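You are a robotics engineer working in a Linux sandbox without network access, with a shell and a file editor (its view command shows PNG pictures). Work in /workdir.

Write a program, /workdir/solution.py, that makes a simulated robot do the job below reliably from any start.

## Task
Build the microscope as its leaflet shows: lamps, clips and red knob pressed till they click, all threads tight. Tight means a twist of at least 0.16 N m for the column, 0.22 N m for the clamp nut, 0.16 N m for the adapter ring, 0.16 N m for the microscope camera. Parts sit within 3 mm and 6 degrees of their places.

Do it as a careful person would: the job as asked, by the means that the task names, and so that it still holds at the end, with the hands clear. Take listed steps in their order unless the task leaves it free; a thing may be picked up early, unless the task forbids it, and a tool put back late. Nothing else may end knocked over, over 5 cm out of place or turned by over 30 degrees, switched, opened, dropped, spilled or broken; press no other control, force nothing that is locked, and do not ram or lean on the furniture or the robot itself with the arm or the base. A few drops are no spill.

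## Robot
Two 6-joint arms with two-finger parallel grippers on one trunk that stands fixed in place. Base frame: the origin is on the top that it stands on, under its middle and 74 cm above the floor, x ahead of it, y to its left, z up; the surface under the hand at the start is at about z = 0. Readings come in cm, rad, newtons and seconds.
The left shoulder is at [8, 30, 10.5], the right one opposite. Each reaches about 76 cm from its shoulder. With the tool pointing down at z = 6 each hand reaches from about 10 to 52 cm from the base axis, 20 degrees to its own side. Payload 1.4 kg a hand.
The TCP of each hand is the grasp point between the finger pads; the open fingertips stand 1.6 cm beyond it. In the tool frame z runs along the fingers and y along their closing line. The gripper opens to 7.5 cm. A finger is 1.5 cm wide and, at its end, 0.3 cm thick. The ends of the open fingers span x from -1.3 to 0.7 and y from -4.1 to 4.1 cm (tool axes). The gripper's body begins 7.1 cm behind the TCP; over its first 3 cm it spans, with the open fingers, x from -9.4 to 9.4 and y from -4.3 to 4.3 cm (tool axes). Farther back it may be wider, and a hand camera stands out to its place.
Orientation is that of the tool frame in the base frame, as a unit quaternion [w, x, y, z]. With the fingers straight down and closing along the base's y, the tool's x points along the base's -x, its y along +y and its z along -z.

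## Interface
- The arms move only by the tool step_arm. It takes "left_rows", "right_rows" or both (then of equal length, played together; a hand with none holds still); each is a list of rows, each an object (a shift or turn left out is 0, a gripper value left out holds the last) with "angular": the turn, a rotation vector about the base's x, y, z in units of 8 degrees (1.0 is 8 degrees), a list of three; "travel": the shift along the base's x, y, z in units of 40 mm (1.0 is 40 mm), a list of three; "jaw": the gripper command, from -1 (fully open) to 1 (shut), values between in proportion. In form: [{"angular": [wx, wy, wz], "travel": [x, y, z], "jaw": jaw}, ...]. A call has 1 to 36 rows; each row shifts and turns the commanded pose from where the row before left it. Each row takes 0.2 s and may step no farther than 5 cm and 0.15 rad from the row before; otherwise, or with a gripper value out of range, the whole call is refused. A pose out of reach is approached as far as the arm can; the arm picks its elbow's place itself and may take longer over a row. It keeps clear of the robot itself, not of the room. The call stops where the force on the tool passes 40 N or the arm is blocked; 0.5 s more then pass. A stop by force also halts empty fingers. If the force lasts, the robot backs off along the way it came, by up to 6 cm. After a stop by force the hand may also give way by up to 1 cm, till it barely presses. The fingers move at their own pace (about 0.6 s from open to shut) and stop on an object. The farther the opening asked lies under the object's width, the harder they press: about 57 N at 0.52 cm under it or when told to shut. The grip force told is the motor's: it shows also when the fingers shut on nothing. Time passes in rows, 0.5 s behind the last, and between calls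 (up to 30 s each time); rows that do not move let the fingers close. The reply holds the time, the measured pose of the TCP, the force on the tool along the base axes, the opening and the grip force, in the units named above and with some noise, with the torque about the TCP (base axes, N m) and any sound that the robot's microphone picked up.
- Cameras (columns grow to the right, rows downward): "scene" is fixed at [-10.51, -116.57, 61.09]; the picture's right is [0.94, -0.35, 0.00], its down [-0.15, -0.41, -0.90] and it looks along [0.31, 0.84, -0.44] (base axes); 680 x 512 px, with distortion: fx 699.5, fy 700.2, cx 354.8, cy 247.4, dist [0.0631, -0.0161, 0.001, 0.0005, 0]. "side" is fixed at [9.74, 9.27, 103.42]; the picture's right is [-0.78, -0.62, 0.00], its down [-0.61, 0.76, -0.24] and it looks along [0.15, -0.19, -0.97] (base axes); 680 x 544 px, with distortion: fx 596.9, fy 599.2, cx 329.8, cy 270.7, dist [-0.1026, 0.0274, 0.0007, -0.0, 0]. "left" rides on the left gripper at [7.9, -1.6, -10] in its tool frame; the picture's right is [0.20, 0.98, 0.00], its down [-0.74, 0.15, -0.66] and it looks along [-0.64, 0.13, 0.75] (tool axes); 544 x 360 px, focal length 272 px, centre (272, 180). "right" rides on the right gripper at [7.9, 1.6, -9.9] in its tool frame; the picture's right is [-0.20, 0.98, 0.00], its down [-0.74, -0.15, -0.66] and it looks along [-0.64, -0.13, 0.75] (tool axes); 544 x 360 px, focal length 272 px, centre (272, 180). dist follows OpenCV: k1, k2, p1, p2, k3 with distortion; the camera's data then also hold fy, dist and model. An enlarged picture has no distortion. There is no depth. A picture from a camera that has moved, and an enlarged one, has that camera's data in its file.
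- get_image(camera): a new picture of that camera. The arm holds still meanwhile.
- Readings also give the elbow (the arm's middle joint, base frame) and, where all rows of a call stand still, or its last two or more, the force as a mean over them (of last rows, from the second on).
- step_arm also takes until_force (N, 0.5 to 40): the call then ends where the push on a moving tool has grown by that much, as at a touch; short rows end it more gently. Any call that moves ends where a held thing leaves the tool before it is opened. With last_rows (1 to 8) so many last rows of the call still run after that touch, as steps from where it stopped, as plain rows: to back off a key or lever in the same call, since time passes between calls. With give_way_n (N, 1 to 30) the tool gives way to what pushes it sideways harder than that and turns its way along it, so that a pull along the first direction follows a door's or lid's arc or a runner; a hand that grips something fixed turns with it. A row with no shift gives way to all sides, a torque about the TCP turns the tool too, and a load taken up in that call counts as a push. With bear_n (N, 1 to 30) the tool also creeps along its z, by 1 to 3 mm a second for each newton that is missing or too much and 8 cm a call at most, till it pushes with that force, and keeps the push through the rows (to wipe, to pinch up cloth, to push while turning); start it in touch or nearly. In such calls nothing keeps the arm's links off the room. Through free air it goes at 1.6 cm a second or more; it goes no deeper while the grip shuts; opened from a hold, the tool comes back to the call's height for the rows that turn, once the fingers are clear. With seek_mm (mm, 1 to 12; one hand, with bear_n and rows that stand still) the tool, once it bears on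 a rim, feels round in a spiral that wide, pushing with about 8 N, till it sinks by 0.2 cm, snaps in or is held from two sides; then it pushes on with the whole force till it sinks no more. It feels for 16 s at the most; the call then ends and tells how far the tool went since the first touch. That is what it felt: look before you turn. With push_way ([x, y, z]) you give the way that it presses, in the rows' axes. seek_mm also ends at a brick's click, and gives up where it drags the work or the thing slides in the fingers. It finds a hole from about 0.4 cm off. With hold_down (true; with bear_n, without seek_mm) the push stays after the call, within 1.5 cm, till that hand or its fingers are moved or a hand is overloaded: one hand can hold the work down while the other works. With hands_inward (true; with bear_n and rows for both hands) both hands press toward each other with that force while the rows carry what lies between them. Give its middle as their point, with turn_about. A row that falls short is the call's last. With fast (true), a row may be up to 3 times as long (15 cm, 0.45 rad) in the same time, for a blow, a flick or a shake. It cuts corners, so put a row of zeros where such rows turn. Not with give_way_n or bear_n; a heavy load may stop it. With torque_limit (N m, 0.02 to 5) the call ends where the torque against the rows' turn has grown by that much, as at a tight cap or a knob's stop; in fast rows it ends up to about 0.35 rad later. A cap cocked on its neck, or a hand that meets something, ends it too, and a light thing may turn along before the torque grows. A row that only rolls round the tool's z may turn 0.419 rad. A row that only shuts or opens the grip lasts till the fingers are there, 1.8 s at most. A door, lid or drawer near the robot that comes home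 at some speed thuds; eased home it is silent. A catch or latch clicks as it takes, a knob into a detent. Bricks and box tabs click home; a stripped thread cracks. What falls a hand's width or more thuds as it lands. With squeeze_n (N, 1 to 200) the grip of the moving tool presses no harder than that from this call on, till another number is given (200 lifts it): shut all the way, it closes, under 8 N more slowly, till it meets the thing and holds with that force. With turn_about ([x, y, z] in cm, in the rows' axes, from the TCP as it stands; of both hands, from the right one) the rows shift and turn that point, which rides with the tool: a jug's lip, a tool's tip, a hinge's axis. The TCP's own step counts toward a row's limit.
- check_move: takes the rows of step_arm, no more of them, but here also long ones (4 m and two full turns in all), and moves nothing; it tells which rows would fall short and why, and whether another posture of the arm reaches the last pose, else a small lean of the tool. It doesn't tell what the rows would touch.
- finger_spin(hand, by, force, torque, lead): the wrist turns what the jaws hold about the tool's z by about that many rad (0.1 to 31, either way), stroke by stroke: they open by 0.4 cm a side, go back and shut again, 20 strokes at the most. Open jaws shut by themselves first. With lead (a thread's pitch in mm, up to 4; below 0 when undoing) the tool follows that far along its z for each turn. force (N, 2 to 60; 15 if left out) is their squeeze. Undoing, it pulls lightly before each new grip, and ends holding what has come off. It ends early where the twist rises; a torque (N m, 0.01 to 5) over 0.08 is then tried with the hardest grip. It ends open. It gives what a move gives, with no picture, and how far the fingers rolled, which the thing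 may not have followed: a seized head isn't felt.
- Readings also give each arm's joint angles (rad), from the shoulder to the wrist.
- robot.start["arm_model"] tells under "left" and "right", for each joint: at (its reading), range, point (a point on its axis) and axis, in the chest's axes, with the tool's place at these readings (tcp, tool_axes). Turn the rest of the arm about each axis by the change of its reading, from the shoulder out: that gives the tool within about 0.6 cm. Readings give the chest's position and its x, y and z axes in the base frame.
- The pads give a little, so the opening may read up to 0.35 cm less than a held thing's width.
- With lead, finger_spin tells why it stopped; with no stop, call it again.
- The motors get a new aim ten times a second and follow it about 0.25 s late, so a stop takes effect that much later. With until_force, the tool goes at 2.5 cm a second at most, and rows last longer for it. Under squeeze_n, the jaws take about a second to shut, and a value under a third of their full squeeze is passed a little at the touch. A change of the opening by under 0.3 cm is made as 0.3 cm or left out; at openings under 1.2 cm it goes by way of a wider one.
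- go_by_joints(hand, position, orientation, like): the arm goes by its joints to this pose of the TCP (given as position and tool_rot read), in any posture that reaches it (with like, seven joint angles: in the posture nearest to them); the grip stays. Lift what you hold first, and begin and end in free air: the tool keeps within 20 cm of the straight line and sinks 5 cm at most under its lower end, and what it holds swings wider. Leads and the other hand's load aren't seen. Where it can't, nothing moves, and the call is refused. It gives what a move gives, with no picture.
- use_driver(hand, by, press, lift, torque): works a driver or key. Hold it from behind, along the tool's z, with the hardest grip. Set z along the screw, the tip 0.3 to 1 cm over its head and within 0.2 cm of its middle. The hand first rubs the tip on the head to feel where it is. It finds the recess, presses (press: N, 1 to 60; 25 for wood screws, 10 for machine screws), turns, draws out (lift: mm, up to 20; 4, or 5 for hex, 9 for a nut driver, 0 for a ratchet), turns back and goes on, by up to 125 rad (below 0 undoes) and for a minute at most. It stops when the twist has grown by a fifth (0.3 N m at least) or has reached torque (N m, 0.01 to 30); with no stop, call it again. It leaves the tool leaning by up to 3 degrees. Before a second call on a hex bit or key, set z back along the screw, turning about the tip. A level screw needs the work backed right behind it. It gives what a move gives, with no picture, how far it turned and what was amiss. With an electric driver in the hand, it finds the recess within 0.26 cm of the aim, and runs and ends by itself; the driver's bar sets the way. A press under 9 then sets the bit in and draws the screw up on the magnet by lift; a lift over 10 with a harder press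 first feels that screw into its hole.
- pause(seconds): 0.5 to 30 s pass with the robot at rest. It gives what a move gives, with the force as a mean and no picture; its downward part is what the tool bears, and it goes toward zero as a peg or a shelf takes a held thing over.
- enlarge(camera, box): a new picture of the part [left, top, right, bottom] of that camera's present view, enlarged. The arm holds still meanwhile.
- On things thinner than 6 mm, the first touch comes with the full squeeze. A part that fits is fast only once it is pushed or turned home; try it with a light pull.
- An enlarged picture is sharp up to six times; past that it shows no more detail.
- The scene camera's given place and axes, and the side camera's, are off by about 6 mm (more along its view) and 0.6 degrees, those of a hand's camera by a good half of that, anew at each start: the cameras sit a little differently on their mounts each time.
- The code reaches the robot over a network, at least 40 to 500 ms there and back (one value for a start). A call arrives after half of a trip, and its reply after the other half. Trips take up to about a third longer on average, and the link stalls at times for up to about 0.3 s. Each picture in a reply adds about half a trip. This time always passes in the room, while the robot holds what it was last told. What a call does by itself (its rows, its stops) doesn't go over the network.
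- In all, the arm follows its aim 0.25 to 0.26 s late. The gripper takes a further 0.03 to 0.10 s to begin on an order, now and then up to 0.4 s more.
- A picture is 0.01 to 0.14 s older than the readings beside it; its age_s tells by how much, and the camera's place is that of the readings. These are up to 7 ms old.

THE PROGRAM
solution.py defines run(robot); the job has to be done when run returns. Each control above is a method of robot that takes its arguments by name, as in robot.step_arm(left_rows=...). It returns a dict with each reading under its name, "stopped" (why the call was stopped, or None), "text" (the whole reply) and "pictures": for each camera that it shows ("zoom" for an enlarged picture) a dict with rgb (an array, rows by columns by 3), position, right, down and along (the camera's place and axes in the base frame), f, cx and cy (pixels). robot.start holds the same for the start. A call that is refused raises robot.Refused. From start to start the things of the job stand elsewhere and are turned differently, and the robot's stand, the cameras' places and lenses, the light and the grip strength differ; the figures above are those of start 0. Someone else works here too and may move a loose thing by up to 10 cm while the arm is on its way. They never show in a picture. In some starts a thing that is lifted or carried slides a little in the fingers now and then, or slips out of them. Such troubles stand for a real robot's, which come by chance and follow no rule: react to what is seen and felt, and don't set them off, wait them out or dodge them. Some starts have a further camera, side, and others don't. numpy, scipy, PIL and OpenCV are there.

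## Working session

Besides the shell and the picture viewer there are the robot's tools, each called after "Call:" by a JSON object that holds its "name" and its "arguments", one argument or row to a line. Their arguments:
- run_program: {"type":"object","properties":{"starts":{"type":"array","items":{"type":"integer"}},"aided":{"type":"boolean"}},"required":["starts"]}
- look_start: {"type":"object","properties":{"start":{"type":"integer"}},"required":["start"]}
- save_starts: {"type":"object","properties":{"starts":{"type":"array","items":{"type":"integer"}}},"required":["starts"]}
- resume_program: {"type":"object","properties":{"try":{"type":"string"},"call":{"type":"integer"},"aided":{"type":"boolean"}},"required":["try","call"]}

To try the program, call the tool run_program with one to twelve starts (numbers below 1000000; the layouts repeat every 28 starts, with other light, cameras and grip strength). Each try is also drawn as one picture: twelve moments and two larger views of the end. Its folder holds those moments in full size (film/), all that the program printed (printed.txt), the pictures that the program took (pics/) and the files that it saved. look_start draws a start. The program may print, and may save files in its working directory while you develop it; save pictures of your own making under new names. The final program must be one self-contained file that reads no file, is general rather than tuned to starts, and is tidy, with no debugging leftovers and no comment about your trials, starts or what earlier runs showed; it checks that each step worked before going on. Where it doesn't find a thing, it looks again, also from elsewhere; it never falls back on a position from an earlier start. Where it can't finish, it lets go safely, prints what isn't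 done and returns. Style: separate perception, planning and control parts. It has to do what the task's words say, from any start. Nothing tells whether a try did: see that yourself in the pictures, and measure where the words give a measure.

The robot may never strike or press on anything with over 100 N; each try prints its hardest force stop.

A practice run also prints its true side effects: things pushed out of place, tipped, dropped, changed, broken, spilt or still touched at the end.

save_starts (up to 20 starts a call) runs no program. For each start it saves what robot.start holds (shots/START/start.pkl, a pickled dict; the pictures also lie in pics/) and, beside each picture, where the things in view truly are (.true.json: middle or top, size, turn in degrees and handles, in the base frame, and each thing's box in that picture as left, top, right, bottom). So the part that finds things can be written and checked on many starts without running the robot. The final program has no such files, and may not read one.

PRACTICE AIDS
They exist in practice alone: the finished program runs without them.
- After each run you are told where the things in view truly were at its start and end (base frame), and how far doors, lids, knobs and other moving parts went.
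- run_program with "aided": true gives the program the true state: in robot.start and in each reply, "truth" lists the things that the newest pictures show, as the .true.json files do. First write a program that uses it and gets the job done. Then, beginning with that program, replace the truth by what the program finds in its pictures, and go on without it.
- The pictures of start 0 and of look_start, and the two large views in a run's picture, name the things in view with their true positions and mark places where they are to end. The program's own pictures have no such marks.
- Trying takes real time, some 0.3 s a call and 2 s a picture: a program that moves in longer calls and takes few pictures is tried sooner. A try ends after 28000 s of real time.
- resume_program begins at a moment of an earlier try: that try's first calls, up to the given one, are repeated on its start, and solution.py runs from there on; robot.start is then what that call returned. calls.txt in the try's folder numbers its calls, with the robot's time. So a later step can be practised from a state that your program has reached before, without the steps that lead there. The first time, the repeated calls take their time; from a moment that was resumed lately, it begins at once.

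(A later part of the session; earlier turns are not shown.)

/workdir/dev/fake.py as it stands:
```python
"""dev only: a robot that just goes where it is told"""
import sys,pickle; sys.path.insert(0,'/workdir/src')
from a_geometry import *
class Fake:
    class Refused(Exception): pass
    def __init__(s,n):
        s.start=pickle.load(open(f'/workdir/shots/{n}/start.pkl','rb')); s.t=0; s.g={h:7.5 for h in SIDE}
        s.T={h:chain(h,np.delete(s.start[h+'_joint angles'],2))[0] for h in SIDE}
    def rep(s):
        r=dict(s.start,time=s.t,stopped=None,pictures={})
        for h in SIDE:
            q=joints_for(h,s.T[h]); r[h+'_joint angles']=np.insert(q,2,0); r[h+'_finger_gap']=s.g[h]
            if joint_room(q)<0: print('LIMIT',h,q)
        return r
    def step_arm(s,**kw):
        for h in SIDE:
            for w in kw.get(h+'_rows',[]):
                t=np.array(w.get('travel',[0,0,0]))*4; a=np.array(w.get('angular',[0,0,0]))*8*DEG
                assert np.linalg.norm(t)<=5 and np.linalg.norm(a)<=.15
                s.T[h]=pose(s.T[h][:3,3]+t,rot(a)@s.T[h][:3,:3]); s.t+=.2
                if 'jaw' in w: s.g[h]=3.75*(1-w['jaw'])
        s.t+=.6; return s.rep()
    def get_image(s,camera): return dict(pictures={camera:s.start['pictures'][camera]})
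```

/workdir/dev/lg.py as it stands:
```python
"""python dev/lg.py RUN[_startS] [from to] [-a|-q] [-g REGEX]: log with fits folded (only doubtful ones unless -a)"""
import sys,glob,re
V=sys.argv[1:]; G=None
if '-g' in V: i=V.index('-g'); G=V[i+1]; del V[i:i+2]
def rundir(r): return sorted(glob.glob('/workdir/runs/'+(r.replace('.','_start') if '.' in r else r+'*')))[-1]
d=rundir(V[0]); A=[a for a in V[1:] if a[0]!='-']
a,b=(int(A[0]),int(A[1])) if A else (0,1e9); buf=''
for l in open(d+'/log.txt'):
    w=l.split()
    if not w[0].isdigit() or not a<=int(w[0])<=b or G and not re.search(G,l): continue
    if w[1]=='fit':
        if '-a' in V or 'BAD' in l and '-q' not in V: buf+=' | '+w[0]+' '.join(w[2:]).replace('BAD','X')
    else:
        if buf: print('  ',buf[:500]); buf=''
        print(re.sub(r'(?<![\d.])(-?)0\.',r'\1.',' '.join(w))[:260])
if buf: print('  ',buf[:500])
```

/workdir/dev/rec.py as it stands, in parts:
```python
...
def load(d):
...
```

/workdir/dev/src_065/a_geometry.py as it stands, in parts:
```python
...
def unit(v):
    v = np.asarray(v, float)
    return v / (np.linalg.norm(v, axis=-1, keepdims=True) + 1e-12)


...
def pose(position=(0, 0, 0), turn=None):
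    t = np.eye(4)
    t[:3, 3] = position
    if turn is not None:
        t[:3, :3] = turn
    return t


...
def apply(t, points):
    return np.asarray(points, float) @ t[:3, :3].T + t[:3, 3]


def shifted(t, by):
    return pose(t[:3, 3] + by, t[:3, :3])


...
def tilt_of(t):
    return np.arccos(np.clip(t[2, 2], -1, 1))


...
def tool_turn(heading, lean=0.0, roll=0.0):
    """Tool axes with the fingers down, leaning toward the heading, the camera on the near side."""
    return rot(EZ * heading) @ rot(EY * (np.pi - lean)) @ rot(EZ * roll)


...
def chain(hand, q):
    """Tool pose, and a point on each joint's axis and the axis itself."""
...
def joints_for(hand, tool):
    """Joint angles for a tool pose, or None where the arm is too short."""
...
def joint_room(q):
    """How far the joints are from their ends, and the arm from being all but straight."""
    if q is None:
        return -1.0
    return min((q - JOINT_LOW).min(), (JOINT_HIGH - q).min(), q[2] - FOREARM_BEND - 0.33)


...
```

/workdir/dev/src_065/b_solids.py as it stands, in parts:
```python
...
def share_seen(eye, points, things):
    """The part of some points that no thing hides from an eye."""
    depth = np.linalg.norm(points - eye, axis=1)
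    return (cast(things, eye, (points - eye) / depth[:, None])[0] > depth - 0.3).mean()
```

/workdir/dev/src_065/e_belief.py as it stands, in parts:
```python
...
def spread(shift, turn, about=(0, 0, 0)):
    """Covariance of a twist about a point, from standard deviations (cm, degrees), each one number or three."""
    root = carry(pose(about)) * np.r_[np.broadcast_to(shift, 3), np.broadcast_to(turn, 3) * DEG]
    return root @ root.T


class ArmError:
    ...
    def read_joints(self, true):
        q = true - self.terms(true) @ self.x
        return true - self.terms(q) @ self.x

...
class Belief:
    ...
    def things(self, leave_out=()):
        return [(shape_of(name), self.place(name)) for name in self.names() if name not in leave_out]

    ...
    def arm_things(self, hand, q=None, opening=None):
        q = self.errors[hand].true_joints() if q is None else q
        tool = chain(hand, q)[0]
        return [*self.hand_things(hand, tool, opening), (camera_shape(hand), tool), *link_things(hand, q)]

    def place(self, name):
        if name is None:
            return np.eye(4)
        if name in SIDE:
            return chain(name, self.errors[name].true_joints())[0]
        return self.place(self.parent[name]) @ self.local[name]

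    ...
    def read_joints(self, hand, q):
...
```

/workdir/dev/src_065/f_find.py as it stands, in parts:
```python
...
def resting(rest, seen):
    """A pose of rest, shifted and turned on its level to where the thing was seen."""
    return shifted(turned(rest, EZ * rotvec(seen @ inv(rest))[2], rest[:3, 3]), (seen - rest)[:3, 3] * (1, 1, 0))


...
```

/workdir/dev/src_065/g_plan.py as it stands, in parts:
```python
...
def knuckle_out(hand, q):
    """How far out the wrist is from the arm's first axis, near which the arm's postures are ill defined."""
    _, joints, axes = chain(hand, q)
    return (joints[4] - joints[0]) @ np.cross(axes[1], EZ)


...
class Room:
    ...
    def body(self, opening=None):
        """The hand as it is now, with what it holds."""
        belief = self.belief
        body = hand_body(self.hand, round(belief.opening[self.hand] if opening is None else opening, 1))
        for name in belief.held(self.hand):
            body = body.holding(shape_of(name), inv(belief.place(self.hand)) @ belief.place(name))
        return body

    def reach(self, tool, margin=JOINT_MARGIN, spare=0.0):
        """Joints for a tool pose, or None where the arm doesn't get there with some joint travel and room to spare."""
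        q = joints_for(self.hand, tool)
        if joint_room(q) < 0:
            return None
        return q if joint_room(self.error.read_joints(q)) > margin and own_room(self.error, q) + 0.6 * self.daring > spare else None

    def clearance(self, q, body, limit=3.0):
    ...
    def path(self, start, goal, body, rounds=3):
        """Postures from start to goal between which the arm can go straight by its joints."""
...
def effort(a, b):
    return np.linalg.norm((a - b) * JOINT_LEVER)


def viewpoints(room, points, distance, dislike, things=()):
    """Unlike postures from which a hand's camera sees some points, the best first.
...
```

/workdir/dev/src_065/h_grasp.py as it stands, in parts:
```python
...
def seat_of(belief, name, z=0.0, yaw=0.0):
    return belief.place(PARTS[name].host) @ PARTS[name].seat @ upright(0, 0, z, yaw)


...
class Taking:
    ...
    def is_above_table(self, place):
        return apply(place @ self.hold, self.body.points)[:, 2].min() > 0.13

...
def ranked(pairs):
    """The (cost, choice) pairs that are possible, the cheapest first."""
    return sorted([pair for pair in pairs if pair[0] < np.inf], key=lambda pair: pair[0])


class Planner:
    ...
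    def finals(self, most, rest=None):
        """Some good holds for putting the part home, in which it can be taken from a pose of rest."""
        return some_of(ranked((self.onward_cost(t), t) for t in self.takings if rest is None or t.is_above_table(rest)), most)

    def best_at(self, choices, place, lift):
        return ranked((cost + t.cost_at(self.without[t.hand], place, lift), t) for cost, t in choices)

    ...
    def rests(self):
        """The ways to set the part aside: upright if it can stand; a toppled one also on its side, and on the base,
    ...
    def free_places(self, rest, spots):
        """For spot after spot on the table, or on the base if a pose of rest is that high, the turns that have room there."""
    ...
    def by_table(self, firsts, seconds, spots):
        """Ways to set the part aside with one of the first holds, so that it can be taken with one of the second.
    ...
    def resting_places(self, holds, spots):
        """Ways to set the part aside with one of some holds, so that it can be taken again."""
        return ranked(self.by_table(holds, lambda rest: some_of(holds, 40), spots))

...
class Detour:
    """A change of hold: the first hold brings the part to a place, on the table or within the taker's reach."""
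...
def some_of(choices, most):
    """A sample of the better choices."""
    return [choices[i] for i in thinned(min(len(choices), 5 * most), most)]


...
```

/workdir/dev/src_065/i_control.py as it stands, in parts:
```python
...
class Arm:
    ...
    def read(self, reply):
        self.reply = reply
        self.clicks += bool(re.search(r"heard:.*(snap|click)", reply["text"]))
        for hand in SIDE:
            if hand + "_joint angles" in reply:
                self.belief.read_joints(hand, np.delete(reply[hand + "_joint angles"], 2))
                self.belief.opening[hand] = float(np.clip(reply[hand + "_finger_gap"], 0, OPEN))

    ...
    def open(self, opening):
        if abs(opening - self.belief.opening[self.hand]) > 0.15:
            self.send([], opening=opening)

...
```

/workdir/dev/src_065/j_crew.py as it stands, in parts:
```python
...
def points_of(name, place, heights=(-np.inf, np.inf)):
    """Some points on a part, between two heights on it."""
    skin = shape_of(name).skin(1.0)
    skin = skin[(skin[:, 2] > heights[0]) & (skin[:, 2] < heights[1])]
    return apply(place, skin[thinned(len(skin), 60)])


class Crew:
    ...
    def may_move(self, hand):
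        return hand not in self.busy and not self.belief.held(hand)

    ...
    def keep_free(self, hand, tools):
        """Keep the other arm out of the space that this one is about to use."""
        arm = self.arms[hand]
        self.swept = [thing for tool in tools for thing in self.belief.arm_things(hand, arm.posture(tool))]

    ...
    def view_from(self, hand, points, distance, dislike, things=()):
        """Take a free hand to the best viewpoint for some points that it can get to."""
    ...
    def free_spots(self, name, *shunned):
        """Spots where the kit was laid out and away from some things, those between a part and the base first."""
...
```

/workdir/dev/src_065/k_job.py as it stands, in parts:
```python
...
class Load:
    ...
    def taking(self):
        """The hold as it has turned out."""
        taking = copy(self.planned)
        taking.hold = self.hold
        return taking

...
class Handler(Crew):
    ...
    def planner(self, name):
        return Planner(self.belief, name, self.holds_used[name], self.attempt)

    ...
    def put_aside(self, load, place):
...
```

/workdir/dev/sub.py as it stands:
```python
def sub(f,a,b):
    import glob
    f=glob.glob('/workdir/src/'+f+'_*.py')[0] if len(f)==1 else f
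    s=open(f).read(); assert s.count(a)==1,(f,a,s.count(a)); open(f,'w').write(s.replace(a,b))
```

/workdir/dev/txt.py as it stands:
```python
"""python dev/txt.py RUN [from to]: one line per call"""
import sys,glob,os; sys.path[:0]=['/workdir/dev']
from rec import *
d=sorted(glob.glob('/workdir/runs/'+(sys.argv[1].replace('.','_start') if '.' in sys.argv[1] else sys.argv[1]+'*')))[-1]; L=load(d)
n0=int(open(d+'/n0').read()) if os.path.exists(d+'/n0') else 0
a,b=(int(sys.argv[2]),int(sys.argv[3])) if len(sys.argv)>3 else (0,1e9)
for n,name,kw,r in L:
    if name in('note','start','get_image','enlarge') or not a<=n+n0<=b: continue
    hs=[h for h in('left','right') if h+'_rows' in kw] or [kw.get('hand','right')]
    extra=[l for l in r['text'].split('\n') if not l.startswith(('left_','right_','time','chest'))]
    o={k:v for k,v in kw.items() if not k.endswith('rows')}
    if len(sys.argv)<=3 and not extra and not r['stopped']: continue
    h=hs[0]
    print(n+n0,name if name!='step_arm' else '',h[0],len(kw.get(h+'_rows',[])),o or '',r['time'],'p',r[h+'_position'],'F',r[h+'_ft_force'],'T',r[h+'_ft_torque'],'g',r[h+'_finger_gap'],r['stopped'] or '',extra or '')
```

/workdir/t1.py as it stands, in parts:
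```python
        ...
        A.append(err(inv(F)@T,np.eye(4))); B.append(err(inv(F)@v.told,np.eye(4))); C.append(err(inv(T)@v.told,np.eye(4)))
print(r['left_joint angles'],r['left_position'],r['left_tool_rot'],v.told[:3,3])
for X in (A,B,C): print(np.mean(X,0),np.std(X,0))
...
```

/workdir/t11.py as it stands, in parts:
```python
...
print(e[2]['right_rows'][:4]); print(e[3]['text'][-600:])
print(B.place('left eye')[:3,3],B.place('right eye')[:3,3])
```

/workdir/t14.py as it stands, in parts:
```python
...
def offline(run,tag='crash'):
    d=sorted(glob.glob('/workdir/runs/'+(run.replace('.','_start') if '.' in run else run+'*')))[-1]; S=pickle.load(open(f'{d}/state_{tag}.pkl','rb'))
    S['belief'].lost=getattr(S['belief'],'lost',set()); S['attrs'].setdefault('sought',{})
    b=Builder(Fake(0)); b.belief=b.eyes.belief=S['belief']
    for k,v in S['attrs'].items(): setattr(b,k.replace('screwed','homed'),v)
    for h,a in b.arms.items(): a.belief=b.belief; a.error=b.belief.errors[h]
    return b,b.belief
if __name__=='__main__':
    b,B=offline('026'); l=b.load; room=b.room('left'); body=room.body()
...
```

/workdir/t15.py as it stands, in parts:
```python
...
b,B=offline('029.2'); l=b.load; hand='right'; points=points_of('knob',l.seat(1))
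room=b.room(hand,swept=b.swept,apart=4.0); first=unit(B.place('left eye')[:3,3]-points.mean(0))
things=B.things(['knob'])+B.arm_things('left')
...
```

```bash
cd /workdir && cat > t97.py <<'EOF'
import glob,sys,collections; sys.path[:0]=['dev','src']
from rec import load
# remeasures in which the second hand did not move at all
for d in sorted(glob.glob('runs/05[4689]_start*')):
    lines=open(d+'/log.txt').read().split('\n'); name=None; out=[]
    for i,l in enumerate(lines):
        w=l.split()
        if len(w)<2: continue
        if w[1]=='TAKE': name=' '.join(w[2:w.index('left') if 'left' in w else w.index('right')])
        if w[1]=='remeasured':
            if w[3] in '01': last=i; n0=int(w[0])
            else:
                fits=[x for x in lines[last:i] if '   fit' in x and 'BAD' not in x]
                own=any((' '+name+' ') in x for x in fits)
                if not own and name not in('focus arm','lamp bracket','screen bracket'): out.append('%s@%s/%d%s'%(name,w[0],int(w[0])-n0,'b'*any(' base ' in x for x in fits)+'f'*any('fingers' in x for x in fits)))
    if out: print(d[5:],out)
EOF
python t97.py; sed -n 1,191p src/e_belief.py | grep -n "def \|^class" ; grep -n "def measure_all" -A22 src/f_find.py
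```

```text
054_start31 ['knob@67/2', 'clip 1@126/3b']
054_start32 ['plate@117/3b']
054_start33 ['knob@66/2', 'adapter@863/3b']
054_start35 ['plate@105/3b']
054_start37 ['knob@60/2']
054_start53 ['knob@122/3b', 'plate@159/3b']
054_start83 ['knob@145/2b']
056_start111 ['knob@66/2b']
056_start56 ['adapter@929/3b']
056_start58 ['knob@61/2', 'knob@75/2']
056_start60 ['adapter@893/3b']
056_start62 ['knob@166/3b', 'knob@231/3', 'knob@281/2b']
056_start71 ['clip 1@133/3b']
056_start72 ['clip 2@164/3b']
056_start80 ['knob@65/2']
058_start113 ['knob@53/2']
058_start114 ['plate@94/3b']
058_start115 ['knob@53/2']
058_start117 ['knob@64/2', 'plate@128/3b']
058_start121 ['knob@72/2', 'plate@105/3b']
058_start122 ['plate@93/3b', 'adapter@848/3']
059_start125 ['knob@60/2']
059_start126 ['plate@111/3b']
059_start128 ['clip 1@144/3b']
059_start129 ['knob@62/2', 'collar@367/3']
059_start130 ['plate@92/3b']
059_start132 ['knob@63/2', 'knob@82/2', 'knob@96/2']
059_start133 ['knob@60/2', 'knob@71/2', 'adapter@820/3']
059_start134 ['lamp 2@319/3b']
059_start135 ['knob@57/2', 'plate@87/3b']
8:def spread(shift, turn, about=(0, 0, 0)):
14:class ArmError:
21:    def __init__(self, hand):
25:    def terms(self, q):
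30:    def true_joints(self, q=None):
34:    def read_joints(self, true):
38:    def slopes(self):
43:class Belief:
46:    def __init__(self):
61:    def renew(self, name, cov):
69:    def put(self, name, local, doubt, parent=None):
75:    def hang(self, name, parent):
83:    def loosen(self, name, doubt):
86:    def forget(self, name):
90:    def knows(self, name):
93:    def names(self):
96:    def riders(self, name):
101:    def with_fittings(self, name):
107:    def lineage(self, name):
111:    def root(self, name):
114:    def clashing(self, shape, place):
119:    def held(self, hand):
122:    def things(self, leave_out=()):
125:    def hand_things(self, hand, tool=None, opening=None):
130:    def arm_things(self, hand, q=None, opening=None):
135:    def place(self, name):
142:    def world_slopes(self, name):
151:    def slopes(self, name, seen_from):
155:    def doubt(self, name, seen_from):
159:    def read_joints(self, hand, q):
173:    def shift(self, x):
180:    def fuse(self, name, seen_from, relative, information, pull=np.zeros(6)):
249:    def measure_all(self, view):
250-        """Fit the known things that a view shows fairly large, the surest first."""
251-        belief = self.belief
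252-        shown = [name for name in belief.names()
253-                 if view.inside(view.project(apply(belief.place(name), shape_of(name).middle)), -20)
254-                 and shape_of(name).reach > 12 * view.pixel_size(belief.place(name)[:3, 3])]
255-        return {name: self.measure(view, name, 0.7) for name in sorted(shown, key=lambda n: -shape_of(n).reach)}
256-
257-    def landed(self, place, middle, eye):
258-        """A place on the table, moved along the line of sight onto the tray or the base if one of them is there."""
259-        belief, middle = self.belief, apply(place, middle)
260-        for floor, (*size, level) in FLOORS.items():
261-            lift = (eye - middle) * level / (eye - middle)[2]
262-            if belief.knows(floor) and (np.abs(apply(inv(belief.place(floor)), middle + lift)[:2]) < size).all():
263-                return shifted(place, lift)
264-        return place
265-
266-    def sightings(self, view, name, shape, quest):
267-        """The places where a view may show a thing, as (likeness, fit), the likeliest first."""
268-        belief, eye, others, found = self.belief, view.hand + " eye", self.belief.things(), []
269-        view.camera = belief.place(eye)
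270-        free = free_map(view, view.hidden_by + others, 2.4 if quest.has_fallen else -np.inf)
271-        for rests in quest.poses:
```

```bash
cd /workdir && cat > t98.py <<'EOF'
from t14 import *
from rec import load
import glob
def state(run,call,tag):
    b,B=offline(run,tag)
    d=glob.glob('runs/'+run.replace('.','_start'))[0]
    for n,name,kw,r in load(d):
        if n<=call and 'left_joint angles' in r: last=r
    for h in SIDE:
        B.errors[h].q=np.delete(last[h+'_joint angles'],2); B.opening[h]=last[h+'_finger_gap']
    B.read_joints('left',B.errors['left'].q); B.read_joints('right',B.errors['right'].q)
    return b,B
if __name__=='__main__':
  for run,call,tag in (('059.132',61,'trouble126'),('059.135',55,'knob'),('059.125',58,'knob'),('058.113',51,'knob'),('058.115',51,'knob'),('058.117',62,'knob'),('058.121',70,'knob')):
    b,B=state(run,call,tag)
    seat=seat_of(B,'knob',1.8)
    B.put('knob',inv(B.place('left fingers'))@seat,spread(0.1,1),'left fingers')
    hold=inv(seat)@B.place('left')
    print(run,'left',B.place('left')[:3,3],'right',B.place('right')[:3,3],b.arms['right'].joints,'seat',seat[:3,3])
    stops=[seat_of(B,'knob',z)@hold for z in np.linspace(2.24,0,4)]
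    b.keep_free('left',stops+[shifted(stops[-1],-5*EZ)])
    points=np.vstack([points_of('knob',seat_of(B,'knob',1.04)),points_of('knob',seat)])
    first=unit(B.place('left eye')[:3,3]-points.mean(0))
    dislike=lambda way:3*(way@first)**2+2*abs(way[2]-0.4)
    room=b.room('right',swept=b.swept,apart=4.0)
    t=time.time()
    for k,q in zip(range(10),viewpoints(room,points,20,dislike,B.things(['knob'])+B.arm_things('left'))):
        r=b.room('right')
        try: r.path(b.arms['right'].joints,q,r.body(),1); ok=True
        except NoWay: ok=False
        eye=apply(chain('right',q)[0],B.local['right eye'][:3,3])
        print('  ',k,q,eye,ok,'%.2f'%share_seen(eye,points,B.things(['knob'])+B.arm_things('left')),'%.1f'%(time.time()-t))
        if ok: break
EOF
python t98.py
```

```text
059.132 left [ 23.04 -12.31   5.93] right [ 21.21 -42.7   21.17] [-0.69 -0.42  1.81  1.34  1.58  0.  ] seat [ 22.51 -12.75   4.24]
   0 [ 2.38 -0.47  2.39  1.27  2.62  1.62] [ -6.3  -19.16  10.04] False 0.88 2.1
059.135 left [ 22.12 -12.84   6.23] right [ 32.76 -43.96  17.74] [-0.8  -0.05  1.77  1.34  1.23  1.83] seat [ 21.82 -13.01   4.18]
059.125 left [ 20.16 -13.92   6.12] right [ 21.21 -42.72  21.02] [-0.69 -0.43  1.82  1.33  1.58 -0.  ] seat [ 20.33 -14.06   4.17]
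058.113 left [ 22.25 -12.71   6.26] right [ 26.47 -45.08  17.01] [-1.23 -0.31  2.19  1.18  0.86  1.68] seat [ 22.51 -12.6    4.11]
058.115 left [ 24.28 -13.78   6.09] right [ 20.96 -42.54  21.08] [-0.7  -0.43  1.82  1.34  1.57  0.  ] seat [ 23.77 -14.45   4.21]
   0 [ 2.12 -0.65  2.32  1.2   2.41  1.22] [ -4.1  -19.81  14.35] False 0.88 1.9
058.117 left [ 21.87 -12.42   6.  ] right [ 25.19 -35.25  20.98] [-0.25 -0.42  1.82  1.33  1.59  0.  ] seat [ 21.33 -12.96   4.16]
   0 [ 2.45 -0.77  2.35  1.36  2.43  1.31] [ -4.22 -25.45  14.13] False 0.94 1.8
058.121 left [ 19.62 -11.06   6.07] right [ 25.   -35.23  20.89] [-0.27 -0.44  1.83  1.33  1.57 -0.01] seat [ 19.99 -11.18   4.15]
```

```bash
cd /workdir && cat > t99.py <<'EOF'
from t98 import *
import collections
for run,call,tag in (('059.132',61,'trouble126'),('059.135',55,'knob'),('059.125',58,'knob'),('058.113',51,'knob'),('058.115',51,'knob'),('058.117',62,'knob'),('058.121',70,'knob')):
    b,B=state(run,call,tag)
    seat=seat_of(B,'knob',1.8)
    B.put('knob',inv(B.place('left fingers'))@seat,spread(0.1,1),'left fingers')
    hold=inv(seat)@B.place('left')
    stops=[seat_of(B,'knob',z)@hold for z in np.linspace(2.24,0,4)]
    b.keep_free('left',stops+[shifted(stops[-1],-5*EZ)])
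    points=np.vstack([points_of('knob',seat_of(B,'knob',1.04)),points_of('knob',seat)]); target=points.mean(0)
    first=unit(B.place('left eye')[:3,3]-target)
    print(run,'first',first)
    dislike=lambda way:3*(way@first)**2+2*abs(way[2]-0.4)
    room=b.room('right',swept=b.swept,apart=4.0); room2=b.room('right',swept=b.swept,apart=2.5); body=room.body(); mount=B.local['right eye']
    C=collections.Counter(); good=[]
    for heading in np.arange(0,360,15)*DEG:
        for lean in np.arange(-90,111,10)*DEG:
            turn=tool_turn(heading,lean)
            for column,rw in product((0,-0.55,0.55,-0.8,0.8),(-0.3,-0.52)):
                ray=unit((column,rw,1)); way=-turn@mount[:3,:3]@ray
                if way[2]<0.1: continue
                for far in (0.85,1,1.2,1.5,1.9,2.3):
                    q=joints_for('right',pose(target-turn@apply(mount,ray*far*20),turn))
                    if joint_room(q)>0.12 and knuckle_out('right',q)>8 and abs(q[0])<1.8:
                        c=room2.clearance(q,body)
                        if c>1.5:
                            s=share_seen(apply(chain('right',q)[0],mount[:3,3]),points,B.things(['knob'])+B.arm_things('left'))
                            good.append((dislike(way)+2*abs(far-1)+4*(1-s),round(heading/DEG),round(lean/DEG),column,rw,far,round(c,1),round(room.clearance(q,body),1),round(s,2),way.round(2),q))
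    good.sort(key=lambda g:g[0]); print(len(good))
    for g in good[:5]: print('   %.2f'%g[0],*g[1:10])
EOF
time python t99.py
```

```text
059.132 first [0.47 0.58 0.66]
49
   1.67 90 30 -0.8 -0.3 1.5 1.7 1.7 0.95 [-0.66 -0.53  0.53]
   1.85 90 30 -0.8 -0.52 1.5 1.9 0.4 0.92 [-0.6  -0.46  0.65]
   1.90 90 20 -0.8 -0.3 1.5 3.0 1.6 0.9 [-0.66 -0.43  0.62]
   1.94 75 40 -0.8 -0.52 1.5 2.3 0.8 0.88 [-0.73 -0.39  0.57]
   1.94 75 30 -0.8 -0.3 1.5 1.8 1.0 0.86 [-0.77 -0.34  0.53]
059.135 first [0.57 0.48 0.66]
25
   1.71 90 30 -0.8 -0.52 1.5 2.1 0.6 0.96 [-0.6  -0.45  0.66]
   1.73 90 20 -0.8 -0.3 1.5 3.0 1.7 0.95 [-0.66 -0.43  0.62]
   2.46 30 50 0.8 -0.52 1.5 1.6 0.8 0.86 [-0.43 -0.86  0.28]
   2.47 45 50 0.8 -0.52 1.5 2.0 0.5 0.8 [-0.19 -0.94  0.28]
   3.08 45 60 0.8 -0.52 1.5 2.1 2.1 0.8 [-0.22 -0.97  0.14]
059.125 first [-0.75 -0.09  0.66]
42
   2.81 60 60 0.8 -0.52 1.5 2.5 2.5 0.7 [ 0.03 -0.99  0.13]
   2.84 75 50 0.55 -0.3 1.5 1.9 0.7 0.66 [ 0.13 -0.98  0.17]
   2.91 75 50 0.8 -0.52 1.5 2.2 0.7 0.59 [ 0.3  -0.91  0.27]
   3.06 60 50 0.8 -0.52 1.5 2.7 1.2 0.59 [ 0.05 -0.96  0.27]
   3.07 60 40 0.8 -0.3 1.5 1.6 0.1 0.59 [ 0.05 -0.96  0.27]
058.113 first [-0.67 -0.27  0.69]
77
   1.54 300 -30 -0.8 -0.52 1.2 1.5 0.0 0.88 [0.69 0.01 0.72]
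   2.75 75 60 0.8 -0.52 1.5 3.0 3.0 0.71 [ 0.3  -0.95  0.14]
   2.76 75 50 0.8 -0.3 1.5 1.5 1.5 0.71 [ 0.3  -0.95  0.13]
   2.92 90 30 0.8 -0.3 1.5 1.8 0.3 0.54 [ 0.53 -0.74  0.41]
   2.93 90 40 0.8 -0.52 1.5 1.8 0.3 0.54 [ 0.53 -0.74  0.42]
058.115 first [0.42 0.63 0.65]
42
   1.74 15 40 0.8 -0.52 1.5 1.7 0.3 0.95 [-0.58 -0.7   0.42]
   1.87 75 30 -0.8 -0.3 1.5 2.5 1.0 0.88 [-0.78 -0.34  0.53]
   1.88 75 40 -0.8 -0.52 1.5 2.4 0.9 0.89 [-0.73 -0.38  0.57]
   1.89 90 20 -0.8 -0.3 1.5 2.0 1.6 0.9 [-0.66 -0.43  0.62]
   1.95 90 30 -0.8 -0.52 1.5 2.0 0.5 0.9 [-0.61 -0.45  0.66]
058.117 first [0.6  0.46 0.65]
48
   1.78 75 30 -0.55 -0.3 1.5 1.8 0.3 0.94 [-0.67 -0.47  0.57]
   1.80 90 20 -0.8 -0.3 1.5 3.0 2.1 0.94 [-0.66 -0.43  0.61]
   1.87 90 30 -0.8 -0.52 1.5 2.4 0.9 0.92 [-0.6  -0.46  0.65]
   2.26 45 50 0.8 -0.52 1.5 2.5 1.0 0.85 [-0.19 -0.94  0.28]
   2.29 45 40 0.8 -0.3 1.5 1.8 0.3 0.85 [-0.19 -0.94  0.27]
058.121 first [-0.84 -0.2   0.51]
54
   1.74 300 -40 -0.8 -0.52 1.2 1.7 0.2 0.85 [ 0.75 -0.09  0.66]
   1.75 285 -20 -0.8 -0.52 1.2 1.9 0.5 0.86 [ 0.64 -0.04  0.77]
   2.08 285 -30 -0.8 -0.3 1.5 1.9 0.4 0.92 [ 0.69 -0.01  0.73]
   2.10 270 -10 -0.8 -0.3 1.5 2.7 1.2 0.92 [0.66 0.07 0.75]
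   2.42 285 -40 -0.8 -0.3 1.5 2.1 0.9 0.82 [ 0.72 -0.13  0.68]
real	0m44.566s
user	0m44.467s
sys	0m0.104s
```

```bash
cd /workdir && python - <<'EOF'
import sys; sys.path.insert(0,'dev')
from sub import sub
sub('g','''def viewpoints(room, points, distance, dislike, things=()):
    """Unlike postures from which a hand's camera sees some points, the best first.
''','''def viewpoints(room, points, distance, dislike, things, rays):
    """Unlike postures from which a hand's camera sees some points along one of some rays, the best first.
''')
sub('g','''            for column in (0, -0.55, 0.55):
                ray = unit((column, -0.3, 1))
''','''            for column, row in rays:
                ray = unit((column, row, 1))
''')
sub('j','''        """Take a free hand to the best viewpoint for some points that it can get to."""
        arm, room = self.arms[hand], self.room(hand, swept=self.swept, apart=4.0)
        for _, q in zip(range(10 * self.may_move(hand)), viewpoints(room, points, distance, dislike, things)):
            with suppress(NoWay):
                if effort(q, arm.joints) > 3:
                    arm.go(q, self.room(hand), 1)
                return
''','''        """Take a free hand to the best viewpoint for some points that it can get to, if need be to a cramped one."""
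        for apart, rays in ((4.0, PLAIN_RAYS), (2.5, PLAIN_RAYS + EDGE_RAYS)) * self.may_move(hand):
            arm, room = self.arms[hand], self.room(hand, swept=self.swept, apart=apart)
            for _, q in zip(range(10), viewpoints(room, points, distance, dislike, things, rays)):
                with suppress(NoWay):
                    if effort(q, arm.joints) > 3:
                        arm.go(q, self.room(hand), 1)
                    return
''')
sub('j','''SHOW = np''','''PLAIN_RAYS, EDGE_RAYS = [(0, -0.3), (-0.55, -0.3), (0.55, -0.3)], [*product((-0.8, 0.8), (-0.3, -0.5))]
SHOW = np''')
EOF
grep -n "viewpoints(" src/*.py dev/*.py | grep -v src_; cat > t100.py <<'EOF'
from t98 import *
for run,call,tag in (('059.132',61,'trouble126'),('059.135',55,'knob'),('059.125',58,'knob'),('058.113',51,'knob'),('058.115',51,'knob'),('058.117',62,'knob'),('058.121',70,'knob')):
    b,B=state(run,call,tag)
    seat=seat_of(B,'knob',1.8)
    B.put('knob',inv(B.place('left fingers'))@seat,spread(0.1,1),'left fingers')
    hold=inv(seat)@B.place('left')
    stops=[seat_of(B,'knob',z)@hold for z in np.linspace(2.24,0,4)]
    b.keep_free('left',stops+[shifted(stops[-1],-5*EZ)])
    points=np.vstack([points_of('knob',seat_of(B,'knob',1.04)),points_of('knob',seat)])
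    first=unit(B.place('left eye')[:3,3]-points.mean(0))
    dislike=lambda way:3*(way@first)**2+2*abs(way[2]-0.4)
    t=time.time(); got=[]
    def go(q,room,rounds=3):
        room.path(b.arms['right'].joints,q,room.body(),rounds); got.append(q)
    b.arms['right'].go=go
    b.view_from('right',points,20,dislike,B.things(['knob'])+B.arm_things('left'))
    for q in got:
        eye=apply(chain('right',q)[0],B.local['right eye'][:3,3])
        print(run,q,eye,'%.2f'%share_seen(eye,points,B.things(['knob'])+B.arm_things('left')),'%.2f'%(unit(eye-points.mean(0))@first),'%.1f s'%(time.time()-t))
    if not got: print(run,'none')
EOF
python t100.py; cat > t101.py <<'EOF'
from t14 import *
b,B=offline('059.132','trouble165'); l=b.load
p=b.planner('knob'); print(p.is_lying,p.is_stuck,tilt_of(B.place('knob')),l.planned.lean/DEG,l.planned.heading/DEG,type(l.grip),B.place('knob')[:3,3])
spots=b.free_spots('knob'); print(len(spots))
for rest in p.rests():
    print(rest[:3,3],tilt_of(rest)/DEG,l.planned.is_above_table(rest), len(p.finals(90,rest)))
    n=0;m=0
    for places in p.free_places(rest,spots):
        for place in places:
            m+=1; n+=bool(p.best_at([(0,l.planned)],place,3))
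    print('  ',m,n)
EOF
python t101.py
```

```text
src/g_plan.py:237:def viewpoints(room, points, distance, dislike, things, rays):
src/j_crew.py:124:            for _, q in zip(range(10), viewpoints(room, points, distance, dislike, things, rays)):
dev/solution_057.py:1560:def viewpoints(room, points, distance, dislike, things=()):
dev/solution_057.py:2434:        for _, q in zip(range(10 * self.may_move(hand)), viewpoints(room, points, distance, dislike, things)):
059.132 [-0.43 -0.17  2.1   1.1   0.7  -1.43] [ 24.25 -41.61  12.62] 0.78 -0.36 7.7 s
059.135 [-0.67 -0.46  2.29  1.17  0.71 -1.39] [ 15.94 -41.3   12.62] 0.80 -0.39 4.7 s
059.125 [-0.7  -0.06  2.18  1.32  0.55 -1.92] [ 21.36 -43.82   8.13] 0.71 0.15 3.8 s
058.113 [-0.41 -0.01  2.06  1.27  0.71 -1.81] [ 26.63 -41.82   9.88] 0.69 0.30 3.7 s
058.115 [-0.66 -0.34  2.22  1.12  0.71 -1.38] [ 17.92 -42.71  12.75] 0.91 -0.50 4.8 s
058.117 [-0.69 -0.46  2.29  1.2   0.7  -1.43] [ 15.48 -41.28  12.51] 0.86 -0.38 4.7 s
058.121 [0.23 0.21 1.52 1.37 1.4  1.8 ] [39.8  -8.98 27.01] 0.93 -0.19 4.2 s
True False 1.4281878129585188 -50.07 184.584 <class 'h_grasp.Sidelong'> [ 24.61 -11.69   4.82]
87
[0. 0. 0.] 0.0 False 90
   72 0
[0.   0.   1.11] 89.99999999999999 False 0
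   63 14
[0. 0. 2.] 0.0 False 90
   48 0
```

```bash
cd /workdir && grep -n "def resting" -A12 src/*.py | grep -v h_grasp | head -30; python - <<'EOF'
import sys; sys.path.insert(0,'dev')
from sub import sub
sub('h','''    def by_table(self, firsts, seconds, spots):
        """Ways to set the part aside with one of the first holds, so that it can be taken with one of the second.

        seconds gives those for a pose of rest."""
        found = []
        for rest in self.rests():
''','''    def by_table(self, firsts, seconds, spots, drop=0.0):
        """Ways to set the part aside with one of the first holds, so that it can be taken with one of the second.

        seconds gives those for a pose of rest."""
        found = []
        for rest in [shifted(rest, drop * EZ) for rest in self.rests()]:
''')
sub('h','''        """Ways to set the part aside with one of some holds, so that it can be taken again."""
        return ranked(self.by_table(holds, lambda rest: some_of(holds, 40), spots))
''','''        """Ways to set the part aside with one of some holds; if need be it is let go a little above the table."""
        for drop in (0.0, 0.4, 0.9):
            found = self.by_table(holds, lambda rest: some_of(holds, 40), spots, drop)
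            if found:
                break
        return ranked(found)
''')
EOF
cat >> t101.py <<'EOF'
t=time.time(); w=p.resting_places([(0.0,l.taking())],spots); print(len(w),w and w[0][1].place,time.time()-t)
for tag in sorted(glob.glob('runs/059_start124/state_trouble*'))[-2:]:
    b,B=offline('059.124',tag.split('state_')[1][:-4]); l=b.load; print(tag,l and l.name)
    if l:
        p=b.planner(l.name); t=time.time(); w=p.resting_places([(0.0,l.taking())],b.free_spots(l.name)); print(len(w),w and w[0][1].place,time.time()-t)
EOF
python t101.py; python dev/lg.py 059.124 -g "TROUBLE|TAKE|MAKE|DETOUR|aside" | cut -c1-150 | tail -22
```

```text
src/f_find.py:119:def resting(rest, seen):
src/f_find.py-120-    """A pose of rest, shifted and turned on its level to where the thing was seen."""
src/f_find.py-121-    return shifted(turned(rest, EZ * rotvec(seen @ inv(rest))[2], rest[:3, 3]), (seen - rest)[:3, 3] * (1, 1, 0))
src/f_find.py-122-
src/f_find.py-123-
src/f_find.py-124-def likeness(fit, shape, around=()):
src/f_find.py-125-    """How much, from 0 to 1, a fit looks like the thing itself."""
src/f_find.py-126-    if fit.count < 20:
src/f_find.py-127-        return 0.0
src/f_find.py-128-    view, paint = fit.view, Paint(fit.view, shape, fit.place, [*around, *fit.view.hidden_by], 45)
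src/f_find.py-129-    pixels = view.project(apply(fit.place, paint.points))
src/f_find.py-130-    skin = apply(fit.place, shape.skin(1.0))
src/f_find.py-131-    skin = skin[thinned(len(skin), 150)]
--
True False 1.4281878129585188 -50.07 184.584 <class 'h_grasp.Sidelong'> [ 24.61 -11.69   4.82]
87
[0. 0. 0.] 0.0 False 90
   72 0
[0.   0.   1.11] 89.99999999999999 False 0
   63 14
[0. 0. 2.] 0.0 False 90
   48 0
15 [[-0.    0.87 -0.5  20.  ]
 [-0.   -0.5  -0.87  6.  ]
 [-1.    0.    0.    1.51]
 [ 0.    0.    0.    1.  ]] 0.2623906135559082
runs/059_start124/state_trouble86.pkl screen bracket
27 [[-0.   1.   0.  20. ]
 [-1.  -0.   0.   2. ]
 [ 0.   0.   1.   0.4]
 [ 0.   0.   0.   1. ]] 0.8497929573059082
runs/059_start124/state_trouble90.pkl screen bracket
27 [[-0.   1.   0.  20. ]
 [-1.  -0.   0.   2. ]
 [ 0.   0.   1.   0.4]
 [ 0.   0.   0.   1. ]] 0.6891283988952637
38 TAKE knob left 7.00 336.00 .40 (0, 0)
49 TROUBLE practice drop
62 TROUBLE no way to take the knob
66 MAKE ROOM knob screen bracket
68 TAKE screen bracket left 14.86 33.17 .25 (0, 0)
78 TROUBLE no place to set the screen bracket down
82 TROUBLE no place to set the screen bracket down
86 TROUBLE no place to set the screen bracket down
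90 TROUBLE no place to set the screen bracket down
```

```bash
cd /workdir && python - <<'EOF'
import sys; sys.path.insert(0,'dev')
from sub import sub
sub('h','''[(down[0][0] + up[0][0] + 2 / len(up), Detour(down[0][1], place))] if up else []''','''[(down[0][0] + up[0][0] + 2 / len(up), Detour(down[0][1], place, None, drop))] if up else []''')
sub('h','''    """A change of hold: the first hold brings the part to a place, on the table or within the taker's reach."""

    def __init__(self, first, place, taker=None):
        self.first, self.place, self.taker = first, place, taker
''','''    """A change of hold: the first hold brings the part to a place, within the taker's reach or some drop over the table."""

    def __init__(self, first, place, taker=None, drop=0.0):
        self.first, self.place, self.taker, self.drop = first, place, taker, drop
''')
sub('k','''    def put_aside(self, load, place):
        arm, name = self.arms[load.hand], load.name
''','''    def put_aside(self, load, way):
        arm, name, place = self.arms[load.hand], load.name, way.place
''')
sub('k','''        there = resting(place, there)
''','''        there = resting(shifted(place, -way.drop * EZ), there)
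''')
sub('k','''self.put_aside(load, way.place)''','''self.put_aside(load, way)''')
sub('m','''self.put_aside(load, ways[0][1].place)''','''self.put_aside(load, ways[0][1])''')
EOF
python dev/lg.py 059.127 -g "TROUBLE|TAKE|MAKE|DETOUR|aside|ARMS|LOOKED|SWING|REDO" | cut -c1-150 | awk 'NR>8' | head -70
```

```text
208 aside [-.18 .08 .05 .19 .05 .17]
213 TAKE lamp 1 right 7.86 93.17 .95 (0, 0)
252 TAKE lamp 2 right 14.00 84.00 .95 (0, 0)
296 TAKE column right 28.00 72.00 15.50 (0, 0)
381 TAKE collar right 35.00 84.00 .25 (0, 0)
389 TROUBLE the right hand doesn't get to its hold
393 TAKE collar right 32.93 16.58 .25 (0, 0)
395 TROUBLE the camera is not where it should be
411 TAKE collar left 14.86 309.17 .25 (0, 0)
420 DETOUR [28. 10. .] .00 None
425 aside [ .11 -.01 -. .14 -.43 .09]
431 TAKE collar right 42.86 57.17 .25 (0, 0)
467 TAKE lamp bracket right 35.00 132.00 .25 (0, 0)
504 TROUBLE the right arm was stopped on its way: the arm would meet the robot's body
509 TAKE spacer left 53.93 244.58 2.60 (0, 0)
553 TAKE ring light right 21.00 .00 .95 (0, 0)
582 TAKE focus arm right 42.00 84.00 2.00 (0, 0)
618 TAKE screen bracket right 35.00 144.00 .25 (0, 0)
649 TAKE washer right 28.00 324.00 -.30 (0, 0)
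660 TROUBLE practice drop
669 TROUBLE no way to take the washer
673 MAKE ROOM washer monitor
675 TAKE monitor right 21.86 .00 5.40 (2, 0)
693 aside [ .18 -.02 .16 .04 -.34 .03]
699 TAKE washer right -27.14 309.17 .01 (0, 0)
710 TROUBLE no hold in which the washer can be put home
713 TROUBLE no hold in which the washer can be put home
716 TROUBLE no hold in which the washer can be put home
719 TROUBLE no hold in which the washer can be put home
725 aside [ .07 -.06 -.02 -.07 -.68 .16]
735 TAKE nut right 35.00 72.00 .50 (0, 0)
770 TAKE screen bracket right 21.00 180.00 -1.10 (13.5, .88)
938 TAKE lens left 70.00 300.00 6.75 (0, 0)
980 TAKE adapter left 35.00 252.00 .25 (0, 0)
1059 TAKE camera right 35.00 270.00 1.20 (0, 0)
1158 TAKE lens left 88.00 216.00 6.20 (0, 0)
1197 ARMS [-3.69 -.98 .13] [.22 .2 .64]
1201 ARMS [-3.7 -1. .54] [.17 .16 .45]
1203 TAKE screen bracket right -21.00 .00 -1.10 (13.5, .88)
1221 ARMS [-3.84 -.92] [.27 .23]
1221 SWING focus arm .00
1223 TAKE focus arm left 77.00 60.00 .80 (0, -10.0)
1274 ARMS [-3.46 -.38] [.26 .24]
1274 SWING lamp bracket .00
1274 TROUBLE no way to take the lamp bracket
1285 ARMS [-3.45 -.42 .88] [.21 .19 .49]
1289 ARMS [-3.35 -.34 .87] [.16 .15 .36]
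1291 TAKE screen bracket right 53.93 180.00 -1.10 (13.5, .88)
1313 ARMS [-3.35 -.32] [.21 .2 ]
1315 ARMS [-2.78 -.07] [.21 .2 ]
1315 SWING lamp bracket .00
1317 TAKE lamp bracket left 74.93 100.58 .25 (0, -10.0)
1397 ARMS [ 6.71 1.5 -1.46] [.92 2.02 2.24]
1402 ARMS [ 6.71 1.5 -1.46] [.92 2.02 2.24]
1402 TROUBLE the screen bracket is not where it should be
1417 ARMS [11.96 1.51 13.06] [.2 2.24 .54]
1421 ARMS [11.98 1.07 13.02] [.18 .88 .24]
1423 TAKE screen bracket right -41.14 .00 -1.10 (13.5, .88)
1449 ARMS [11.92 -.24] [2.24 .22]
1452 ARMS [11.92 -.15] [2.24 .19]
1452 TROUBLE the lamp bracket is not where it should be
1467 ARMS [-.55 .22 .5 ] [.18 .18 .35]
1471 ARMS [-.61 .24 .61] [.14 .13 .3 ]
1473 TAKE monitor right -7.00 .00 2.50 (4.3, 0)
1482 DETOUR [ 25.74 -28.51 6.93] -46.44 77.00
1488 TAKE monitor left 77.00 .00 5.40 (-4.3, 0)
1521 ARMS [-.69 .08 .14] [.28 .23 .31]
1527 ARMS [-.73 -.04 .35] [.2 .22 .28]
1559 ARMS [-3.02 -2.43 -2.61] [.21 .2 .35]
1563 ARMS [-3.11 -2.37 -2.42] [.16 .15 .28]
```

```bash
cd /workdir && python dev/lg.py 059.127 1313 1402 | grep -v "fit " | cut -c1-150 | head -40; python dev/txt.py 059.127 1372 1396 | cut -c1-130
```

```text
    | 1313r lens 27 0.50/0.6 X | 1313r knob 24 0.50/0.4 X | 1313r adapter 18 0.67/0.5 X | 1313r clip 2 81 0.55/0.6 X
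1313 ARMS [-3.35 -.32] [.21 .2 ]
    | 1314l base 196 0.46/2.0 X | 1314l collar 15 0.33/0.6 X | 1314l spacer 13 0.35/0.1 X | 1314l washer 24 0.33/0.4 X | 1314l lamp 2 18 0.44/0.2 X | 
1315 ARMS [-2.78 -.07] [.21 .2 ]
1315 SWING lamp bracket .00
1317 TAKE lamp bracket left 74.93 100.58 .25 (0, -10.0)
    | 1319l focus arm 75 0.57/0.7 X | 1319l ring light 107 0.54/1.2 X | 1319l lens 17 0.94/0.2 X | 1319l column 24 0.92/0.2 X | 1321l ring light 118 0
1323 at grasp [ .1 .04 -. -.18 -.08 .47]
1324 width 6.38 6.60
    | 1325l lamp bracket 218 0.48/2.2 X | 1325l lens 86 0.57/0.4 X | 1325l ring light 132 0.66/3.1 X | 1326l focus arm 58 0.57/0.3 X | 1326l lens 47 0
1326 remeasured left 1 [ .09 -.02 -.04 -.23 -.09 -3.84]
    | 1327r monitor 47 0.38/0.9 X | 1327r lens 17 0.59/0.2 X | 1327r ring light 20 0.80/0.2 X | 1327r clip 1 21 0.90/0.4 X | 1327r clip 2 63 0.70/0.3 
1328 remeasured right [ .07 -.05 -.01 -.13 -.17 -3.93]
    | 1329l lens 33 0.33/0.5 X | 1330r adapter 14 0.64/0.6 X | 1330r clip 1 47 0.43/0.7 X | 1330r clip 2 131 0.51/0.8 X
1330 squaring [ .02 -.04 .02 .08 -.26 -3.63]
    | 1338r adapter 16 0.75/1.0 X | 1338r clip 1 47 0.55/0.3 X | 1338r clip 2 127 0.52/1.0 X
1338 squaring [-.02 -.07 .08 .43 .06 -2.15]
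    | 1345l lens 25 0.59/1.6 X | 1346r base 261 0.44/2.6 X | 1346r collar 52 0.56/1.8 X | 1346r plate 79 0.29/1.0 X | 1346r clip 1 45 0.58/0.2 X | 134
1346 squaring [ .01 -.05 -. .11 . -.89]
    | 1352l lens 23 0.57/1.3 X | 1353r base 256 0.43/2.4 X | 1353r collar 84 0.54/0.9 X | 1353r plate 83 0.39/0.6 X | 1353r clip 1 44 0.55/0.3 X | 135
1353 squaring [ .02 -.03 .05 .34 -.02 -.56]
1360 squaring [ .13 .05 -. .34 -.34 1.1 ]
    | 1367l screen bracket 29 0.15/1.3 X | 1368r focus arm 144 0.41/0.4 X
1368 squaring [ .06 .03 .01 .14 -.16 .62]
1375 squaring [ .06 -. .03 -.08 -.09 .94]
    | 1383r spacer 20 1.00/0.3 X
1383 squaring [ .14 .02 .04 .15 -.1 .48]
    | 1388l lens 24 0.58/1.4 X | 1389r nut 24 0.59/0.5 X | 1389r column 87 0.55/0.7 X
1389 squaring [ .02 -.02 .07 .47 -.15 -.22]
    | 1396l focus arm 150 0.17/1.6 X | 1396l lamp bracket 227 0.22/2.4 X | 1396l screen bracket 114 0.13/0.9 X | 1396l ring light 106 0.09/2.6 X | 139
1397 ARMS [ 6.71 1.5 -1.46] [.92 2.02 2.24]
    | 1400l base 157 0.40/1.2 X | 1400l focus arm 265 0.15/0.8 X | 1400l lamp bracket 148 0.17/1.5 X | 1400l ring light 130 0.22/0.7 X | 1400l lens 13
1402 ARMS [ 6.71 1.5 -1.46] [.92 2.02 2.24]
1402 TROUBLE the screen bracket is not where it should be
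1402 SAVED trouble1402 wall 4554 cpu 505
1372  r 1  2313.1 p [38.63, -24.59, 20.45] F [6.4, 1.5, 0.6] T [-0.07, 0.07, -0.1] g 1.7  ["right joints allow a turn about the to
1373  r 1  2313.9 p [38.66, -24.61, 20.48] F [7.0, 2.4, -0.7] T [0.36, -0.46, -0.09] g 1.7  ["right joints allow a turn about the 
1376  r 1  2315.5 p [38.68, -24.5, 20.45] F [-6.1, 0.1, 1.7] T [-0.06, 0.36, -0.18] g 1.7  ["right joints allow a turn about the t
1377  r 1  2316.5 p [38.65, -24.42, 20.48] F [6.6, -3.7, 0.5] T [0.16, -0.27, 0.79] g 1.7  ["right joints allow a turn about the t
1378  r 1  2317.2 p [38.64, -24.45, 20.49] F [5.7, -0.9, 1.0] T [0.27, -0.07, 0.21] g 1.7  ["right joints allow a turn about the t
1379  r 1  2318.0 p [38.57, -24.5, 20.5] F [9.1, 0.9, -0.6] T [0.25, -0.1, 0.2] g 1.7  ["right joints allow a turn about the tool'
1380  r 1  2318.8 p [38.52, -24.51, 20.52] F [9.3, -0.8, -0.5] T [0.12, -0.07, 0.51] g 1.7  ["right joints allow a turn about the 
1381  r 1  2319.6 p [38.44, -24.63, 20.5] F [11.7, 3.3, -0.3] T [0.31, -0.26, -0.19] g 1.7  ["right joints allow a turn about the 
1384  r 1  2321.2 p [38.51, -24.61, 20.47] F [-3.0, 3.5, -0.9] T [0.14, -0.19, -0.27] g 1.7  ["right joints allow a turn about the
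1385  r 1  2321.9 p [38.48, -24.48, 20.49] F [1.8, -0.1, 0.4] T [0.25, -0.18, 0.09] g 1.7  ["right joints allow a turn about the t
1386  r 1  2322.7 p [38.46, -24.52, 20.5] F [4.0, -0.2, -0.1] T [0.37, -0.2, 0.03] g 1.7  ["right joints allow a turn about the to
1387  r 1  2323.5 p [38.48, -24.58, 20.51] F [3.8, 1.6, 0.3] T [0.27, -0.31, -0.05] g 1.7  ["right joints allow a turn about the t
1390  l 1  2325.4 p [28.45, -10.62, 10.26] F [-1.2, -3.5, 0.4] T [-0.13, 0.01, -0.07] g 6.38  ["left joints allow a turn about the
1391  l 1  2326.4 p [28.43, -10.62, 10.23] F [0.3, 2.1, 0.2] T [0.01, 0.01, 0.04] g 7.49  ["left joints allow a turn about the too
1392  l 5  2328.0 p [27.97, -12.35, 10.43] F [5.6, 27.8, 1.7] T [-0.69, -0.11, -0.05] g 7.51  ["left joints allow a turn about the
1393  r 1  2328.9 p [38.89, -25.02, 20.52] F [2.5, -3.8, 0.3] T [0.35, -0.4, 0.77] g 1.7  ["right joints allow a turn about the to
1394  r 1  2329.8 p [38.85, -24.87, 20.75] F [0.7, -0.8, 0.4] T [-0.01, -0.01, -0.02] g 2.71  ["right joints allow a turn about th
1395  r 8  2332.1 p [34.09, -30.0, 20.9] F [0.3, 0.3, -0.2] T [-0.06, -0.01, 0.0] g 2.71  ["right joints allow a turn about the to
```

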